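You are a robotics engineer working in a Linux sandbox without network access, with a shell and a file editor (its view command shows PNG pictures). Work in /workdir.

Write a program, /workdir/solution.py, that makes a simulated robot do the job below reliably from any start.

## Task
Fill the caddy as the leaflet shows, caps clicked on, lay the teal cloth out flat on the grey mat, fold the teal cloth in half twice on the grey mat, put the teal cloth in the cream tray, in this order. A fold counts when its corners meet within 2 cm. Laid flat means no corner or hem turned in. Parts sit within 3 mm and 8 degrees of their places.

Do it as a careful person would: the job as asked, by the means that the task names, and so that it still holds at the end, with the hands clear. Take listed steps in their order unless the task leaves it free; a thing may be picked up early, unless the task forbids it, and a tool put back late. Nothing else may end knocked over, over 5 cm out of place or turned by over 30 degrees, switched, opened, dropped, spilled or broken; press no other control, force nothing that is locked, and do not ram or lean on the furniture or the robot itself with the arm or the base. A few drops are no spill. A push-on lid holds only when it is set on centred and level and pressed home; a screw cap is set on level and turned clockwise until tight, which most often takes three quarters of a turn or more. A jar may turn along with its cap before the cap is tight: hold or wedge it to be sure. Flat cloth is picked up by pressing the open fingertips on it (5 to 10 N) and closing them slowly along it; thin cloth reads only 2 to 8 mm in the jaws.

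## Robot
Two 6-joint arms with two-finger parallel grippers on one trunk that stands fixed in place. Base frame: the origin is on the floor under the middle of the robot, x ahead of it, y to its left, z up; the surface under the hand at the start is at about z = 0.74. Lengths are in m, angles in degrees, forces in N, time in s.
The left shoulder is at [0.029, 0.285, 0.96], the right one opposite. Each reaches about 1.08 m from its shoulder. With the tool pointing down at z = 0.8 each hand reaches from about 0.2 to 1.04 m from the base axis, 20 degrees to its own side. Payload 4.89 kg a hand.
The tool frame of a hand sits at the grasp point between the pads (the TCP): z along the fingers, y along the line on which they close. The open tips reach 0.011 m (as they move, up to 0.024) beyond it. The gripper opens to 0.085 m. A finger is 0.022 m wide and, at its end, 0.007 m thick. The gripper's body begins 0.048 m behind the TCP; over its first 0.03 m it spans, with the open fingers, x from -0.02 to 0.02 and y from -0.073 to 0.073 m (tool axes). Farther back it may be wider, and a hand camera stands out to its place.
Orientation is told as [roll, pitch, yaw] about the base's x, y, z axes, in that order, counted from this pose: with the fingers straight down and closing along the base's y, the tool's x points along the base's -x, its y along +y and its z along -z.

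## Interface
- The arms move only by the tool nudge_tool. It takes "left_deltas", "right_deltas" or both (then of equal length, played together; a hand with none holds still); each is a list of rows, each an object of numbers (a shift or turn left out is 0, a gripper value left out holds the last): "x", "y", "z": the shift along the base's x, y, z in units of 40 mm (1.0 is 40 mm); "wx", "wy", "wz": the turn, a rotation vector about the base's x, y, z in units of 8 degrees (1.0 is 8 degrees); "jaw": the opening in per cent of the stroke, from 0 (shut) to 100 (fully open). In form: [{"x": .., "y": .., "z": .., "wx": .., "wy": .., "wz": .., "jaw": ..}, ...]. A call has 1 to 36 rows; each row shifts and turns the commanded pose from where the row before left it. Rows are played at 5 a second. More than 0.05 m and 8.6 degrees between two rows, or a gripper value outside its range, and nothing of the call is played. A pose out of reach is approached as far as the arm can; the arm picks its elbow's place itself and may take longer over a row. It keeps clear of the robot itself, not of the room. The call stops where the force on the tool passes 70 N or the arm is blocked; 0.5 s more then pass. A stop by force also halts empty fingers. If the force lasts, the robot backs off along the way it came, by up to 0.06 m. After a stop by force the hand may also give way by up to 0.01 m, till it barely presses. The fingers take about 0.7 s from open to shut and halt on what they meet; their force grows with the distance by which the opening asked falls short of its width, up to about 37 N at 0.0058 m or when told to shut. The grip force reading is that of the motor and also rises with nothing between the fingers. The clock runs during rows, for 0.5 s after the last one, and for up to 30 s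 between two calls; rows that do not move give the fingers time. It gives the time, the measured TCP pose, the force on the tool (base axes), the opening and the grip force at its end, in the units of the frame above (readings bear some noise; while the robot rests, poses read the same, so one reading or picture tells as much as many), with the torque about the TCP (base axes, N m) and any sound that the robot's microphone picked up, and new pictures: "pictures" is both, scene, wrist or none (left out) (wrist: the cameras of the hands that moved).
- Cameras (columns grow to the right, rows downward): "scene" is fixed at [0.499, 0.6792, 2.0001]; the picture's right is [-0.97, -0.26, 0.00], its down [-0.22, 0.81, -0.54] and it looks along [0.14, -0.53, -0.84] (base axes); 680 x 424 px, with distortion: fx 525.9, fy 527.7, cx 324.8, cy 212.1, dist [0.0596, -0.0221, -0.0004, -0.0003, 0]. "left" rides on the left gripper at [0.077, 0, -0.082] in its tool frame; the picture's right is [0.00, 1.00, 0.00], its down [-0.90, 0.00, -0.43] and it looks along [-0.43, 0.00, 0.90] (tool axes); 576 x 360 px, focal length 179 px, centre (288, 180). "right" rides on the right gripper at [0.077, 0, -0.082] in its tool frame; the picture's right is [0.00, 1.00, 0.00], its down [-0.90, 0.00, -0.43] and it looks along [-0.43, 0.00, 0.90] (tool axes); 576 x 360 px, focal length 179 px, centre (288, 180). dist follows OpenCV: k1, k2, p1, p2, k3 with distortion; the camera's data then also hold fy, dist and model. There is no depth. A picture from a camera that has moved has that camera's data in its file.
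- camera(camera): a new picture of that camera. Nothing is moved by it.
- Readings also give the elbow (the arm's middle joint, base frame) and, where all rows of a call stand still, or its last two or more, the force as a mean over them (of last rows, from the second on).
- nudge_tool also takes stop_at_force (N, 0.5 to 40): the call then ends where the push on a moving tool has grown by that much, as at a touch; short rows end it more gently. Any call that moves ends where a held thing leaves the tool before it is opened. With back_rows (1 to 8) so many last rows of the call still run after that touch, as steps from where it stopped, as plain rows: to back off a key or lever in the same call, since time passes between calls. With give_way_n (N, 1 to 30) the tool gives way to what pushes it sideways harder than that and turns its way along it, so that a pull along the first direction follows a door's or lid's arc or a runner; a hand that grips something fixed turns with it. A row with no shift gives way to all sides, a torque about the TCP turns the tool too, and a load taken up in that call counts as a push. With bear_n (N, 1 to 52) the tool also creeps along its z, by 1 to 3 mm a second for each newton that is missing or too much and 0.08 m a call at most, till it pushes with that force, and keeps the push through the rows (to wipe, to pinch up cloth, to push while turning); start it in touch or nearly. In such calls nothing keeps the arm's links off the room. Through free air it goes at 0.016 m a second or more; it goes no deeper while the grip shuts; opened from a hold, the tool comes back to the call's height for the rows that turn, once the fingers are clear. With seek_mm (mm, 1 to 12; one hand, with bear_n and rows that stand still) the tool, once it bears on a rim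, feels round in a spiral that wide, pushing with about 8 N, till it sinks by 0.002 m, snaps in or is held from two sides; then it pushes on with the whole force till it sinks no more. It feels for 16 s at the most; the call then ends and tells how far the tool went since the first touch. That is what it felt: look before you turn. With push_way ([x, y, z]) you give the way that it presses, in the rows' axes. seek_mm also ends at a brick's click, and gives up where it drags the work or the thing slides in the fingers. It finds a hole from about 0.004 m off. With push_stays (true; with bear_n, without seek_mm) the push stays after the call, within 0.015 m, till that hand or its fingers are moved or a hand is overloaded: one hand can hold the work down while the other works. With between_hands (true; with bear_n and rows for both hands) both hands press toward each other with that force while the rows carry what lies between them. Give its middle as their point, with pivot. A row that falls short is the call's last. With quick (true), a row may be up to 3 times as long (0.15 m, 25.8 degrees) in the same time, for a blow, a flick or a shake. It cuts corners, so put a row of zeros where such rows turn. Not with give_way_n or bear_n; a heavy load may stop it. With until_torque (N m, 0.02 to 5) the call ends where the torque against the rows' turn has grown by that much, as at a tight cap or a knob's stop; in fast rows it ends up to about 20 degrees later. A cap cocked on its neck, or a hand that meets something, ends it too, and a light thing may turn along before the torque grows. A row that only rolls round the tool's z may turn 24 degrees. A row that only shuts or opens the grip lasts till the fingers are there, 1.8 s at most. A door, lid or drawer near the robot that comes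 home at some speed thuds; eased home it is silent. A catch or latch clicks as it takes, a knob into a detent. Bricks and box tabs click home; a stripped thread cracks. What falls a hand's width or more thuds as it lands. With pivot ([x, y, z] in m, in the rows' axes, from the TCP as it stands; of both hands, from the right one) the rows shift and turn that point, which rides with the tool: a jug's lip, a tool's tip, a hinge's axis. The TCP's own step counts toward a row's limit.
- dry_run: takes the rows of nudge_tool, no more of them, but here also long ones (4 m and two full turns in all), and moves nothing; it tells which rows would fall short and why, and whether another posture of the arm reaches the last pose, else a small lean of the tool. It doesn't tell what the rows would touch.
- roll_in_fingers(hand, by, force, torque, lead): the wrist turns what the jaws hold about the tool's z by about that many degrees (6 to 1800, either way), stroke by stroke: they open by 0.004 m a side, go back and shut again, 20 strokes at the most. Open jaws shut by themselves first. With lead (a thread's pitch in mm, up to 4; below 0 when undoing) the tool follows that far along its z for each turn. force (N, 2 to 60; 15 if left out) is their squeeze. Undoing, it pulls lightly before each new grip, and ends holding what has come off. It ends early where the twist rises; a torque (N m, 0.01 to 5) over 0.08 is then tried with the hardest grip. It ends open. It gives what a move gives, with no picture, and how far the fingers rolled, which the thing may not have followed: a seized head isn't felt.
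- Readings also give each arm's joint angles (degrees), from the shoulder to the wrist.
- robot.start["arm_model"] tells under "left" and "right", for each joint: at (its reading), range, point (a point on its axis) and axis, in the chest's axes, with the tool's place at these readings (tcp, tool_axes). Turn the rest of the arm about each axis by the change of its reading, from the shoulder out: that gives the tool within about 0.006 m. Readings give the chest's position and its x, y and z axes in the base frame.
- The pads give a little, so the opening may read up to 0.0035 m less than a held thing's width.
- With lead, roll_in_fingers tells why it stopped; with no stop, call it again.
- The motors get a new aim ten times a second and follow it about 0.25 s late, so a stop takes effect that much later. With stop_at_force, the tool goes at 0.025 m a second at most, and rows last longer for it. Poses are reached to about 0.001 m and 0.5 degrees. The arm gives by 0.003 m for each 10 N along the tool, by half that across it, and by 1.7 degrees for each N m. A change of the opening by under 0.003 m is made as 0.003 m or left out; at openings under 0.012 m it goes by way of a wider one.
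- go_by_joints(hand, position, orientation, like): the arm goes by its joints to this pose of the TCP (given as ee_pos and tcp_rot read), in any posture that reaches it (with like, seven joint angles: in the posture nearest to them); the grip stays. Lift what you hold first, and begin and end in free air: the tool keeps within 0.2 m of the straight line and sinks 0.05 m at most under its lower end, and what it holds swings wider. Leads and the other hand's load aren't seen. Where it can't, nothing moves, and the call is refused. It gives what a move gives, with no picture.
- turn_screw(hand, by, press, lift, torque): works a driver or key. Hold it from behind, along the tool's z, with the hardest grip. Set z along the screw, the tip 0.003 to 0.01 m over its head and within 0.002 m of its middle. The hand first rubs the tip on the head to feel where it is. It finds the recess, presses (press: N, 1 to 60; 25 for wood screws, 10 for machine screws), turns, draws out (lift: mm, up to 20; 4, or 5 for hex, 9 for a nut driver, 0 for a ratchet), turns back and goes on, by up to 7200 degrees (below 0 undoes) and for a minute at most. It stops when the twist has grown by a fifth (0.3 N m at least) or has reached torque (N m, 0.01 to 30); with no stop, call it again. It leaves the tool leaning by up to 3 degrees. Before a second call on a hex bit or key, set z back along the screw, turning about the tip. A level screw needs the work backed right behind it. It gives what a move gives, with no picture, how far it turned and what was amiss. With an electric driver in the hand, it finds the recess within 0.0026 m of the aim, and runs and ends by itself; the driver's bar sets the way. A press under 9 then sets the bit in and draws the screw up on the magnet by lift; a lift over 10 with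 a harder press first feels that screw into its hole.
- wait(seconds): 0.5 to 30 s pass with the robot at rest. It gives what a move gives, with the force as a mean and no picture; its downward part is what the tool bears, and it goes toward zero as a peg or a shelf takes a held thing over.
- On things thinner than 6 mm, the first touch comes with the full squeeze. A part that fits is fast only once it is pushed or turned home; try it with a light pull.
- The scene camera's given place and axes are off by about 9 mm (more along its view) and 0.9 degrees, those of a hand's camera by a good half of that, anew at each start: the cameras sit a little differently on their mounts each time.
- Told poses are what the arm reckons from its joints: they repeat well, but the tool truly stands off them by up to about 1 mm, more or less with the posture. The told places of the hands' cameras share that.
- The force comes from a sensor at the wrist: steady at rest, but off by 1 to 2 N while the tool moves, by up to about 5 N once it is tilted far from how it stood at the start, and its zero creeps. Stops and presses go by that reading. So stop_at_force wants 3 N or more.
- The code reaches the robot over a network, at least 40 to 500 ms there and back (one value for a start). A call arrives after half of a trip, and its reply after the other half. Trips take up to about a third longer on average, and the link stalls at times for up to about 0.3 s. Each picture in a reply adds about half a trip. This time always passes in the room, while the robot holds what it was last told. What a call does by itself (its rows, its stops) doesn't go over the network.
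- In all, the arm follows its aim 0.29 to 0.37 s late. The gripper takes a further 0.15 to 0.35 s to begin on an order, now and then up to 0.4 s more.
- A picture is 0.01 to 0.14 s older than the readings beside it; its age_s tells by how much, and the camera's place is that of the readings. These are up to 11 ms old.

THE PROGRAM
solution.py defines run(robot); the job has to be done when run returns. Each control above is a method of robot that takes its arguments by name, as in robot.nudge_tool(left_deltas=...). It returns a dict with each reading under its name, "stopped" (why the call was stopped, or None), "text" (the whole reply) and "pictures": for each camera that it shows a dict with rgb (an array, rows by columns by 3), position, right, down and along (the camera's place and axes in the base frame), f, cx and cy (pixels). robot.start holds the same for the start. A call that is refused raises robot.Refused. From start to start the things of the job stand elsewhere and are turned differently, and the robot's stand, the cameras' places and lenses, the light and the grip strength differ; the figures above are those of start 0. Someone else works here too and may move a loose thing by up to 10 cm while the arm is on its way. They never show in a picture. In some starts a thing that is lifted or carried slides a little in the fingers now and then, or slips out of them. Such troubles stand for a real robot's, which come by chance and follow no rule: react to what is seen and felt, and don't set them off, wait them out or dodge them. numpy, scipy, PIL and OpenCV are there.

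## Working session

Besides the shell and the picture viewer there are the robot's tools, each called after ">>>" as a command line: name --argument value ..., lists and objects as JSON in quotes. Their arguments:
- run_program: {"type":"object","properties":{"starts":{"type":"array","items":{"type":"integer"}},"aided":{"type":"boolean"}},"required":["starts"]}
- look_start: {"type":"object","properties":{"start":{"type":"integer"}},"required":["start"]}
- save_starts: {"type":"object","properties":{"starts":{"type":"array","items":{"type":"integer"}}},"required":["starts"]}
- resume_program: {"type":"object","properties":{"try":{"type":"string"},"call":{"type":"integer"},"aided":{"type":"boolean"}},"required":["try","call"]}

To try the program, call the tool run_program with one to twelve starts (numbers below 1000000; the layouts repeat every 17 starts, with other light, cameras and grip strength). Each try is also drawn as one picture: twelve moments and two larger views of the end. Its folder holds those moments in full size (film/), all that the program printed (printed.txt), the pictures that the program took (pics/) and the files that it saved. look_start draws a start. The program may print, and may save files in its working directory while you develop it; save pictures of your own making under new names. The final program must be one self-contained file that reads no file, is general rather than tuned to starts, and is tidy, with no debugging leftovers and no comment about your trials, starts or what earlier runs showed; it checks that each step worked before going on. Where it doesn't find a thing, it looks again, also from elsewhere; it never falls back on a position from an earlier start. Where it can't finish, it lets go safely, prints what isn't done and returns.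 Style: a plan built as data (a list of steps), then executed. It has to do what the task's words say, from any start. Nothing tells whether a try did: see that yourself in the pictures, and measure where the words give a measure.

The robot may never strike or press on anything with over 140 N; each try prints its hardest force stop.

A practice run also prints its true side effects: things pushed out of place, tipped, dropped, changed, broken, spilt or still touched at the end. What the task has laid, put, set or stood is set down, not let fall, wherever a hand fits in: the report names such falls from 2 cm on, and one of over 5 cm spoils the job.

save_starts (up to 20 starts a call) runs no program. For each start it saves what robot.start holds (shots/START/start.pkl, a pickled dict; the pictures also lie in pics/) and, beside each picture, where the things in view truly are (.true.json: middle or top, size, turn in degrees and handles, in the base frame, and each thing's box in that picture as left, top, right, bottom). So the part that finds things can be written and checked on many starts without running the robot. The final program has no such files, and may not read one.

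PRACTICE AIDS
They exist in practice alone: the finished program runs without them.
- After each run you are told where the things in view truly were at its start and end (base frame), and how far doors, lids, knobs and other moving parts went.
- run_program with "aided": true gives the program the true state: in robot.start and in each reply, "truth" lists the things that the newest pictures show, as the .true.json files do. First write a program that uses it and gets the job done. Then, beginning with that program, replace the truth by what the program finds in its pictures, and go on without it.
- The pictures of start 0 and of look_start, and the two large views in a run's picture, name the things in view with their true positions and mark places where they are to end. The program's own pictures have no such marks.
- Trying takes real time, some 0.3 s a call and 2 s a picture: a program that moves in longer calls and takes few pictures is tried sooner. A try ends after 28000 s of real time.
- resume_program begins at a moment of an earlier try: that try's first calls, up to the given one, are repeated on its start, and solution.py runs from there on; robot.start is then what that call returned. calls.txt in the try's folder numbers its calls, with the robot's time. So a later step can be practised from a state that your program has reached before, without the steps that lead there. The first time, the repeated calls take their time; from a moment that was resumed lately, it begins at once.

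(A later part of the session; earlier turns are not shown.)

View /workdir/v/a.png

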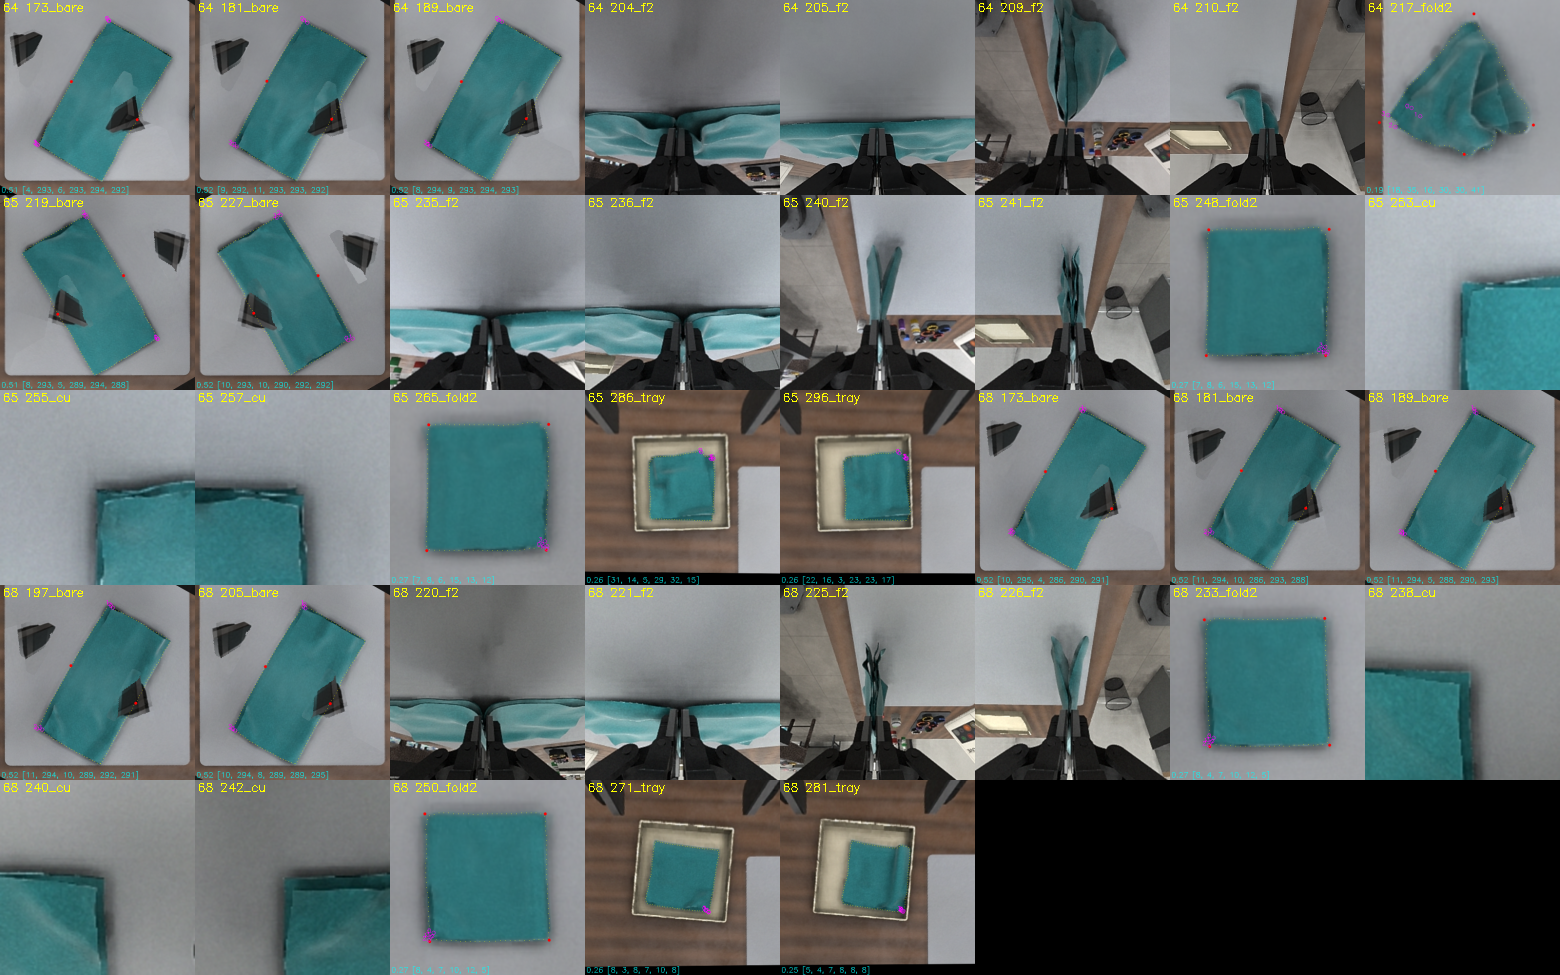

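```bash
cd /workdir && wc -l dev/*.py && cat dev/j_fold.py
```

```text
   115 dev/a_geom.py
   242 dev/b_view.py
   120 dev/c_rig.py
   223 dev/d_parts.py
    66 dev/devlog.py
    18 dev/e1.py
    23 dev/e2.py
    83 dev/e_room.py
   382 dev/f_caddy.py
   127 dev/g_cloth.py
   169 dev/h_handle.py
   290 dev/i_spread.py
   160 dev/j_fold.py
    80 dev/k_tray.py
    56 dev/lib0.py
    20 dev/x_all.py
    56 dev/x_c1.py
    24 dev/x_c2.py
    28 dev/x_c3.py
    36 dev/x_c4.py
    22 dev/x_c5.py
    15 dev/x_c6.py
    10 dev/x_c7.py
     9 dev/x_caddy.py
    18 dev/x_cal.py
    28 dev/x_d1.py
    27 dev/x_f1.py
    16 dev/x_f2.py
    13 dev/x_f3.py
     5 dev/x_f4.py
     5 dev/x_f5.py
     4 dev/x_f6.py
    58 dev/x_g1.py
    23 dev/x_g2.py
    31 dev/x_i1.py
    29 dev/x_i2.py
    11 dev/x_p1.py
    20 dev/x_s1.py
     9 dev/x_s2.py
    79 dev/x_util.py
  2750 total
# ---------------------------------------------------------------- folding the cloth

SPLAY = 30
TURN = 60
STRIP_AHEAD = -0.018
BARED = 0.007
SPRING_BACK = np.array([0.0025, 0.001])
INSIDE = 0.002


def facing(angle, splay=0.0, tilt=0.0):
    """Tool axes for two hands that hold a fold between them: cameras outward, fingers closing across the fold."""
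    return {hand: turn(at(heading(angle + 90), 0) * -tilt) @ down(angle - 90 * SIDE[hand],
                                                                  -SIDE[hand] * splay * heading(angle + 90))
            for hand in HANDS}


def fold_along(place, spots, gap, splay, angle, end, trailing):
    """Lifts the cloth by the line between two spots, so that it hangs doubled, and lays it down facing this way
    with that line at the given end. It comes to lie ahead of that line if trailing is 1, behind it if it is -1."""
    middle, width = sum(spots.values()) / 2, dist(*spots.values())
    first, way = bearing(spots["left"] - spots["right"]) - 90, trailing * heading(angle)
    place.fly(LOW_TRAVEL_Z, **abreast(place, middle, first, 0.26, 0.11, facing(first, splay)))
    pinch_both(place, {hand: (spots[hand], axes) for hand, axes in facing(first, splay).items()}, gap)
    if splay: wide(place, 'f2')  #DEV
    start = end + 0.19 * way
    carry(place, abreast(place, middle, first, width, 0.165, facing(first, splay)),
          *(abreast(place, middle + share * (start - middle), first + share * (angle - first), width, 0.16,
                    facing(first + share * (angle - first), splay)) for share in (0.5, 1.0)), step=0.02, still=1)
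    if splay: wide(place, 'f2'); errors(angle); note('HANG', np.round(1000 * (truth()[:, :2] - tips_of(place.rig, opener(place))[:2]) @ frame(angle)).astype(int).tolist())  #DEV
    low = 0.008 + splay / 6000
    way_down = ((0.19, 0.14, 0), (0.125, 0.105, 0), (0.035, 0.03, 20 - splay / 2), (0.02, low, 30 - splay / 2),
                (0.0, low, 30 - splay / 2))
    stations = [abreast(place, end + away * way, angle, width, height, facing(angle, splay, trailing * tilt))
                for away, height, tilt in way_down]
    sweep(place, stations[:3], step=0.015)
    sweep(place, stations[3:], step=0.008, still=1)
    release(place, *HANDS, gap=0.026)


def bared_widths(views, outline, first, last, out):
    """How wide the lower layer shows along the edge that lies this way from a line inside the outline.

    The upper layer's hem is traced as a smooth line by the shade that it casts here and there."""
    steps = np.arange(0.0, 0.025, 0.0005)
    edges = np.array([outline.edge(xy, out) for xy in np.linspace(first, last, int(dist(first, last) / 0.002))])
    edges = ndimage.gaussian_filter1d(edges, 1.5, axis=0, mode="nearest")
    contrast, weights = 0.0, 1e-9
    for view in views:
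        inner, outer = (view.project(lifted(edges[:, None] - (steps[:, None] + s) * out, CLOTH_Z)) for s in (0.001, -0.001))
        weight = view.sees(inner) / np.linalg.norm(lifted(edges, CLOTH_Z) - view.origin, axis=1)[:, None] ** 4
        contrast = contrast + weight * np.log((view.sample(inner)[..., 1] + 1) / (view.sample(outer)[..., 1] + 1))
        weights = weights + weight
    contrast = ndimage.uniform_filter1d(contrast / weights, 3, axis=0)
    score = np.clip(contrast - np.where(steps < 0.0035, 0.06, 0.035), 0, 0.2) - 0.3 * steps + 0.008 * (steps == 0)
    bend = 0.03 * ((steps[:, None] - steps) / 0.0005) ** 2
    totals = [score[0]]
    for row in score[1:]:
        totals.append(row + (totals[-1] - bend).max(1))
    line = [np.argmax(totals[-1])]
    for total in totals[-2::-1]:
        line.append(np.argmax(total - bend[line[-1]]))
    return steps[line[::-1]]


class Strip:
    """The cloth folded once, its open edge ahead, and how far its lower layer shows there and at the two ends."""

    def __init__(self, place, centre, angle):
        rig, out = place.rig, heading(angle)
        poses = abreast(place, centre + 0.05 * out, angle, 0.23, 0.085, facing(angle))
        place.fly(0.84, 2, **{hand: pose._replace(gap=STROKE) for hand, pose in poses.items()})
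        views = [rig.look(hand) for hand in HANDS]
        outline = see_cloth(views, around(centre))
        if outline is None or outline.depth(centre)[0] < 0.03:
            raise Lost("the cloth isn't where it was laid")
        self.quad = quad = Quad(outline, angle)
        if not -0.005 < quad.length - CLOTH_SIDE / 2 < 0.02 or abs(quad.width - CLOTH_SIDE) > 0.03:
            raise Lost("the first fold is askew")
        out, left = heading(quad.yaw), heading(quad.yaw + 90)

        stretches = np.array_split(bared_widths(views, outline, quad.point(0.3, 0.9), quad.point(0.3, -0.9), out), 5)
        self.bared, self.bared_middle = dict(left=stretches[0].mean(), right=stretches[-1].mean()), stretches[2].mean()
        self.ends = {hand: bared_widths(views, outline, quad.point(0.8, 0.6 * SIDE[hand]), quad.point(0.0, 0.6 * SIDE[hand]),
                                        SIDE[hand] * left)[:8].mean() for hand in HANDS}
        self.hem, self.fold = (quad.centre + way * np.mean([(outline.edge(quad.point(0, v), way) - quad.centre) @ way
                                                            for v in np.linspace(-0.15, 0.15, 7)]) for way in (out, -out))
        note('strip', quad.sides, round(quad.yaw, 1), 'bared', np.array([self.bared['left'], self.bared_middle, self.bared['right']]) * 1000, 'ends', np.array([*self.ends.values()]) * 1000)  #DEV
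        show('bare', outline, [self.hem, self.fold], place.spot(-.02, 0), 0.2); errors(quad.yaw)  #DEV

    def slides(self):
        """How each hand is to slide the upper layer, ahead and left, for an even seam to show."""
        middle = (self.bared_middle if self.bared_middle > 0.0015 else -0.001) - BARED
        askew = np.clip(0.45 * (self.bared["left"] - self.bared["right"]), -0.01, 0.01)
        left = (self.ends["left"] - self.ends["right"]) / (1 + (min(self.ends.values()) > 0.002))
        return {hand: np.array([middle + SIDE[hand] * askew, left]) for hand in HANDS}


def slide_layer(place, angle, spots, slides):
    """Presses on the upper layer and slides it, ahead and left, by a little more than it springs back."""
    rig = place.rig
    press_on(place, {hand: (xy, facing(angle)[hand]) for hand, xy in spots.items()}, 0.06, 7)
    rig.move(0.003, 2, dict(bear_n=7, push_way=DOWNWARD),
             **{hand: Pose(rig.position(hand) + at(frame(angle) @ (slide + np.clip(slide, -SPRING_BACK, SPRING_BACK)), 0))
                for hand, slide in slides.items()})
    rise(place, spots, 0.03)


def fold_turn(place):
    """How the first fold is turned, so that the hand that is nearer to the mat has the farther way."""
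    return place.mat.yaw + (TURN if place.mat.centre[1] < 0.03 else -TURN)


def opener(place):
    """The hand on whose side the open edge lies after the first fold."""
    return "left" if fold_turn(place) > place.mat.yaw else "right"


def fold_once(place):
    flat = Quad(overview(place), place.mat.yaw)
    spots = {hand: flat.point(0.03, SIDE[hand] * (1 - 0.04 / flat.width)) for hand in HANDS}
    angle = fold_turn(place)
    fold_along(place, spots, 0.04, 0, angle, place.spot(STRIP_AHEAD, 0.0) - 0.075 * heading(angle), 1)


def line_up_layers(place):
    """Slides the upper layer square on the lower one. A seam of that stays bare, since a pinch takes only the layers
    that the finger tips lie on."""
    strip = Strip(place, place.spot(STRIP_AHEAD, 0.0), fold_turn(place))
    for count in range(6):
        slides, quad = strip.slides(), strip.quad
        if -0.001 < strip.bared_middle - BARED < 0.002 and (count > 2 or np.abs([*slides.values()]).max() < 0.003):
            return strip
        note('slides', slides)  #DEV
        spots = {hand: quad.point(0.2, 0) + SIDE[hand] * 0.1 * heading(quad.yaw + 90) for hand in HANDS}
        slide_layer(place, quad.yaw, spots, slides)
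        strip = Strip(place, quad.centre, quad.yaw)
    raise Lost("the layers don't slide on each other")


def fold_again(place):
    strip = line_up_layers(place)
    out, inside = heading(strip.quad.yaw), INSIDE + 0.011 * np.cos(np.radians(SPLAY))
    spots = {opener(place): strip.hem - inside * out, OTHER[opener(place)]: strip.fold + inside * out}
    ahead = np.clip(0.87 - place.mat.centre[0], 0.0, 0.04)
    fold_along(place, {hand: spots[hand] for hand in HANDS}, 0.046, SPLAY, place.mat.yaw, place.spot(ahead, 0.0), -1)
    folded_twice(place)


def folded_twice(place):
    """The outline and the edges of the cloth, if it lies there as a square of half its side."""
    outline = overview(place)
    quad = Quad(outline, place.mat.yaw)
    note('quad', quad.sides, round(quad.ragged, 4), quad.lacks, round(quad.skew, 1), round(quad.yaw), quad.centre - place.mat.centre)  #DEV
    show('fold2', outline, quad.corners, None, 0.12); errors(place.mat.yaw)  #DEV
    if np.abs(quad.sides - CLOTH_SIDE / 2).max() > 0.025:
        raise Lost("the second fold is askew")
    return outline, quad
```

```bash
cd /workdir && cat dev/h_handle.py dev/k_tray.py
```

```text
# ---------------------------------------------------------------- handling the cloth

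PINCH_FORCE = 8
EMPTY_GAP = 0.0001
LOW_TRAVEL_Z = 0.86


class Lost(Exception):
    """The cloth isn't in the fingers, or doesn't lie as it should."""


def closing_along(way, about=0.0):
    """The yaw nearest to the given one at which the fingers close along this direction."""
    return about + wrap(bearing(way) - 90 - about, 180)


def tips_over(place, hand, xy, height, axes, gap=0.0):
    """The pose with the lowest edge of the finger tips so high over this point of the mat."""
    def tcp(tool):
        return at(xy, MAT_Z + height) - tip_reach(gap) * tool[:, 2] + 0.011 * abs(tool[2, 0]) * UP

    leant = axes
    for _ in range(2):
        leant = place.rig.leaning(hand, [tcp(leant), tcp(leant) + 0.03 * UP], axes, level=height < 0.05)
    return Pose(tcp(leant), leant)


def lowest_edge(axes):
    """The way from the middle of a leaning finger's tip to where it touches the mat."""
    return -0.009 * np.clip(axes[2, 0] / 0.15, -1, 1) * axes[:2, 0]


def tips_of(rig, hand):
    """Where the finger tips are; their height counts from the mat."""
    return rig.position(hand) + tip_reach(rig.gap(hand)) * rig.axes(hand)[:, 2] - MAT_Z * UP


def clear_of_caddy(place, xy, yaw):
    """Whether a hand that is turned so can pinch there without touching what stands in the caddy."""
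    return all(clearance(xy, yaw, behind, size, spot, radius) > 0.006 for underside, behind, size in hand_boxes(0.0, 0.03, 0)
               for spot, radius, top in obstacles(place, None) if top > underside)


def rise(place, hands, height, step=0.02, still=0):
    rig = place.rig
    rig.shift(step, still, **{hand: Pose(rig.position(hand) + height * UP) for hand in hands})


def press_on(place, grips, gap, force, clear=0.006, **options):
    """Sets the open finger tips of one or both hands on the cloth. A grip is a point and the tool's axes."""
    rig = place.rig
    low = {hand: tips_over(place, hand, xy, clear, axes, gap) for hand, (xy, axes) in grips.items()}
    place.fly(LOW_TRAVEL_Z, **{hand: Pose(pose.position + 0.03 * UP, pose.axes, gap) for hand, pose in low.items()})
    if any(dist(rig.position(hand), pose.position) > 0.04 for hand, pose in low.items()):
        raise Lost("the hand doesn't get to the cloth")
    rig.shift(0.015, 1, **low)
    rig.play({hand: [{}] * 5 for hand in grips}, bear_n=force, push_way=DOWNWARD, **options)


def narrowing(gap):
    """Openings by which to close slowly, as far as the jaws follow short steps."""
    return np.linspace(gap, 0.013, 2 + int(max(gap - 0.02, 0) / 0.006))[1:]


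def lift_grip(place, hands):
    """Shuts the fingers and lifts them off the mat. Gives the hands that hold cloth."""
    rig = place.rig
    rig.set_gap(**{hand: 0.0 for hand in hands})
    rig.shift(0.008, 2, **{hand: Pose(rig.position(hand) + 0.016 * UP, gap=0.0) for hand in hands})
    note('gaps', {h: (rig.gap(h), rig.reply[h + '_grasp_force']) for h in hands})  #DEV
    return [hand for hand in hands if rig.gap(hand) > EMPTY_GAP]


def pinch(place, grips, gap, clear=0.006, force=PINCH_FORCE):
    """Gathers the cloth under the finger tips and lifts it a little. Gives the hands that hold it."""
    rig = place.rig
    press_on(place, grips, gap, force, clear)
    for _ in range(4):
        rows = [{"jaw": float(100 * g / STROKE)} for g in narrowing(max(0.013, *map(rig.gap, grips)))]
        if rig.play({hand: rows for hand in grips}, bear_n=force, push_way=DOWNWARD):
            break
    return lift_grip(place, grips)


def scoop(place, edges, axes, travel, force=PINCH_FORCE):
    """Takes all layers at edges of the cloth, each a point and the way out: the outer finger slides in along the mat
    and pushes them up against the inner one, which stays where it is. Gives the hands that hold cloth."""
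    rig, gap = place.rig, travel + 0.004

    def pose(hand, opening):
        (xy, out), tool = edges[hand], axes[hand]
        closing = tool[:, 1] * np.sign(tool[:2, 1] @ out)
        pad = at(xy + (opening - travel) * out, MAT_Z + 0.007 * abs(tool[2, 1]) + 0.011 * abs(tool[2, 0]))
        return Pose(pad - closing * opening / 2 - tip_reach(opening) * tool[:, 2], tool, opening)

    def raised(hand, opening, height):
        return pose(hand, opening)._replace(position=pose(hand, opening).position + height * UP)

    place.fly(LOW_TRAVEL_Z, **{hand: raised(hand, gap, 0.035) for hand in edges})
    rig.shift(0.015, 2, **{hand: raised(hand, gap, 0.006) for hand in edges})
    if any(dist(rig.position(hand), raised(hand, gap, 0.006).position) > 0.006 for hand in edges):
        raise Lost("the hand doesn't get to the cloth")
    rig.play({hand: [{}] * 5 for hand in edges}, bear_n=force, push_way=DOWNWARD)
    heights = {hand: rig.position(hand)[2] - pose(hand, gap).position[2] for hand in edges}
    note('press', heights)  #DEV
    rig.move(options=dict(bear_n=force, push_way=DOWNWARD),
             **{hand: [raised(hand, opening, heights[hand]) for opening in narrowing(gap)] for hand in edges})
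    return lift_grip(place, edges)


def carry(place, *stations, step=ROW_SHIFT, still=0):
    """Takes hands that hold the cloth through stations, each a pose per hand, and makes sure that they still do."""
    rig = place.rig
    for poses in stations:
        rig.shift(step, still, **poses)
        if any(rig.gap(hand) < EMPTY_GAP for hand in poses):
            raise Lost("the cloth slipped from the fingers")
        if any(dist(rig.position(hand), pose.position) > 0.02 for hand, pose in poses.items()):
            raise Lost("the hand is held up")


def sweep(place, stations, step=ROW_SHIFT, still=0):
    """Like carry, but without a halt at the stations."""
    rig = place.rig
    if not rig.move(step, still, **{hand: [poses[hand] for poses in stations] for hand in stations[0]}):
        carry(place, stations[-1], step=step, still=still)
    if any(rig.gap(hand) < EMPTY_GAP for hand in stations[0]):
        raise Lost("the cloth slipped from the fingers")


def release(place, *hands, gap=0.035):
    rig = place.rig
    rig.set_gap(**{hand: gap for hand in hands})
    rig.shift(0.02, **{hand: Pose(rig.position(hand) - 0.05 * rig.axes(hand)[:, 2]) for hand in hands})


def abreast(place, middle, angle, width, height, axes):
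    """Both hands side by side, facing this way, with their finger tips so far apart."""
    return {hand: tips_over(place, hand, middle + SIDE[hand] * width / 2 * heading(angle + 90), height, axes[hand])
            for hand in HANDS}


def aside(place, hand):
    return place.hover(hand, place.spot(-0.12, 0.33 * SIDE[hand]), 0.95)


def look_at_cloth(place, hand, xy, z=0.93):
    outline = see_cloth([place.look_from(hand, place.hover(hand, xy + [0.04, 0.0], z), z)], around(xy))
    if outline is None:
        raise Lost("the cloth isn't where it was laid")
    return outline


def overview(place):
    """The cloth's outline, seen by both hands from over the mat, or else from over the rest of the table."""
    rig, views = place.rig, []
    for ahead, out, z in ((-0.06, 0.11, 1.0), (0.04, 0.3, 1.05), (-0.12, 0.42, 1.05)):
        place.fly(still=2, **{hand: place.hover(hand, place.spot(ahead, out * SIDE[hand]), z) for hand in HANDS})
        views += [rig.look(hand) for hand in HANDS]
        outline = see_cloth(views, place.grid(0.003))
        if outline:
            return see_cloth(views, around(outline.centre))
    raise Failed("the teal cloth is not to be seen on the table")


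def on_mat(place, points, margin=0.0):
    return bool(np.all(np.abs((points - place.mat.centre) @ frame(place.mat.yaw)) < MAT_SIDE / 2 + margin))


# ---------------------------------------------------------------- putting the cloth in the tray

TRAY_SIDE, TRAY_RIM_Z = 0.21, TABLE_Z + 0.022
TOW_LENGTH = 0.09
BEARER = "left"


def see_tray(views, grid):
    image = overhead(views, grid, "cream", (TABLE_Z + TRAY_RIM_Z) / 2)
    centre, yaw, contrast = square_search(grid, image, TRAY_SIDE, 0.015)
    see_tray.contrast = contrast  #DEV
    return Square(centre, yaw) if contrast > 0.4 else None


def find_tray(place):
    views = []
    for ahead, left, z in ((0.06, 0.3, 0.98), (0.02, 0.45, 1.0), (-0.1, 0.36, 1.05), (0.0, 0.1, 1.05)):
        views.append(place.look_from(BEARER, place.hover(BEARER, place.spot(ahead, left), z)))
        tray = see_tray(views, place.grid(0.003))
        if tray and len(views) > 1:
            note('tray', tray, see_tray.contrast, SPY.truth.get('cream tray'))  #DEV
            return tray
    raise Failed("the cream tray is not to be seen")


def towing(start, first, end, last):
    """Points along a smooth way that sets out and ends facing so, and how a cloth that is drawn along it by its edge
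    faces at each."""
    t = np.linspace(0, 1, 200)[:, None]
    line = ((1 - t) ** 3 * start + 3 * (1 - t) ** 2 * t * (start + 0.1 * heading(first))
            + 3 * (1 - t) * t ** 2 * (end - 0.33 * heading(last)) + t ** 3 * end)
    tail, angles = start - TOW_LENGTH * heading(first), [first]
    for xy in line:
        angles.append(angles[-1] + wrap(bearing(xy - tail) - angles[-1]))
        tail = xy - TOW_LENGTH * heading(angles[-1])
    return list(zip(line, angles[1:]))[4::5]


def put_in_tray(place):
    """Takes the folded cloth by its last fold and draws it over the tray's rim, so that it never hangs open."""
    rig, tray = place.rig, find_tray(place)

    def inside(left):
        return tray.centre + frame(tray.yaw) @ [-0.005, left]

    axes = rig.leaning(BEARER, [at(inside(left) - [0.012, 0], MAT_Z + 0.08) for left in (-0.2, 0.05)], down(tray.yaw), True)

    def tool(angle):
        return turn(at(heading(angle + 90), 0) * 2) @ turn((angle - 90 - tray.yaw) * UP) @ axes

    for more in (0.0, 0.004, 0.008):
        outline, quad = folded_twice(place)
        out = heading(quad.yaw)
        place.fly(**{OTHER[BEARER]: aside(place, OTHER[BEARER])})
        if scoop(place, {BEARER: (outline.edge(quad.centre, out), out)}, {BEARER: tool(quad.yaw)}, 0.036 + more):
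            break
    else:
        raise Lost("the folded cloth can't be taken")
    handpics(place, 'pin'); errors(quad.yaw)  #DEV
    stations = []
    for xy, angle in towing(tips_of(rig, BEARER)[:2], quad.yaw, inside(0.055), tray.yaw + 90):
        left = (xy - tray.centre) @ heading(tray.yaw + 90)
        height = np.interp(left, [-0.2, -0.14, -0.06, 0.05], [0.035, 0.06, 0.05, 0.014])
        stations.append({BEARER: tips_over(place, BEARER, xy, height, tool(angle))})
    for first in range(0, len(stations), 10):
        sweep(place, stations[first:first + 10], still=1)
        rig.look('scene'); errors(bearing(rig.position(BEARER)[:2] - truth()[:, :2].mean(0))); note('TOW')  #DEV
    release(place, BEARER, gap=0.04)
    place.tray, place.tool = tray, tool(tray.yaw + 90)  #DEV

    outline = look_at_cloth(place, BEARER, tray.centre - [0.06, 0], 0.97)
    quad = Quad(outline, tray.yaw)
    note('intray', quad.sides, round(quad.ragged, 4), np.abs((outline.points - tray.centre) @ frame(tray.yaw)).max(0))  #DEV
    show('tray', outline); errors(tray.yaw + 90); scenepic(place, 'end', xy=tray.centre)  #DEV
    if np.abs((outline.points - tray.centre) @ frame(tray.yaw)).max() > TRAY_SIDE / 2 + 0.01:
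        raise Lost("the cloth doesn't lie within the tray")
    if np.abs(quad.sides - CLOTH_SIDE / 2).max() > 0.03:
        raise Lost("the cloth has come unfolded")
```

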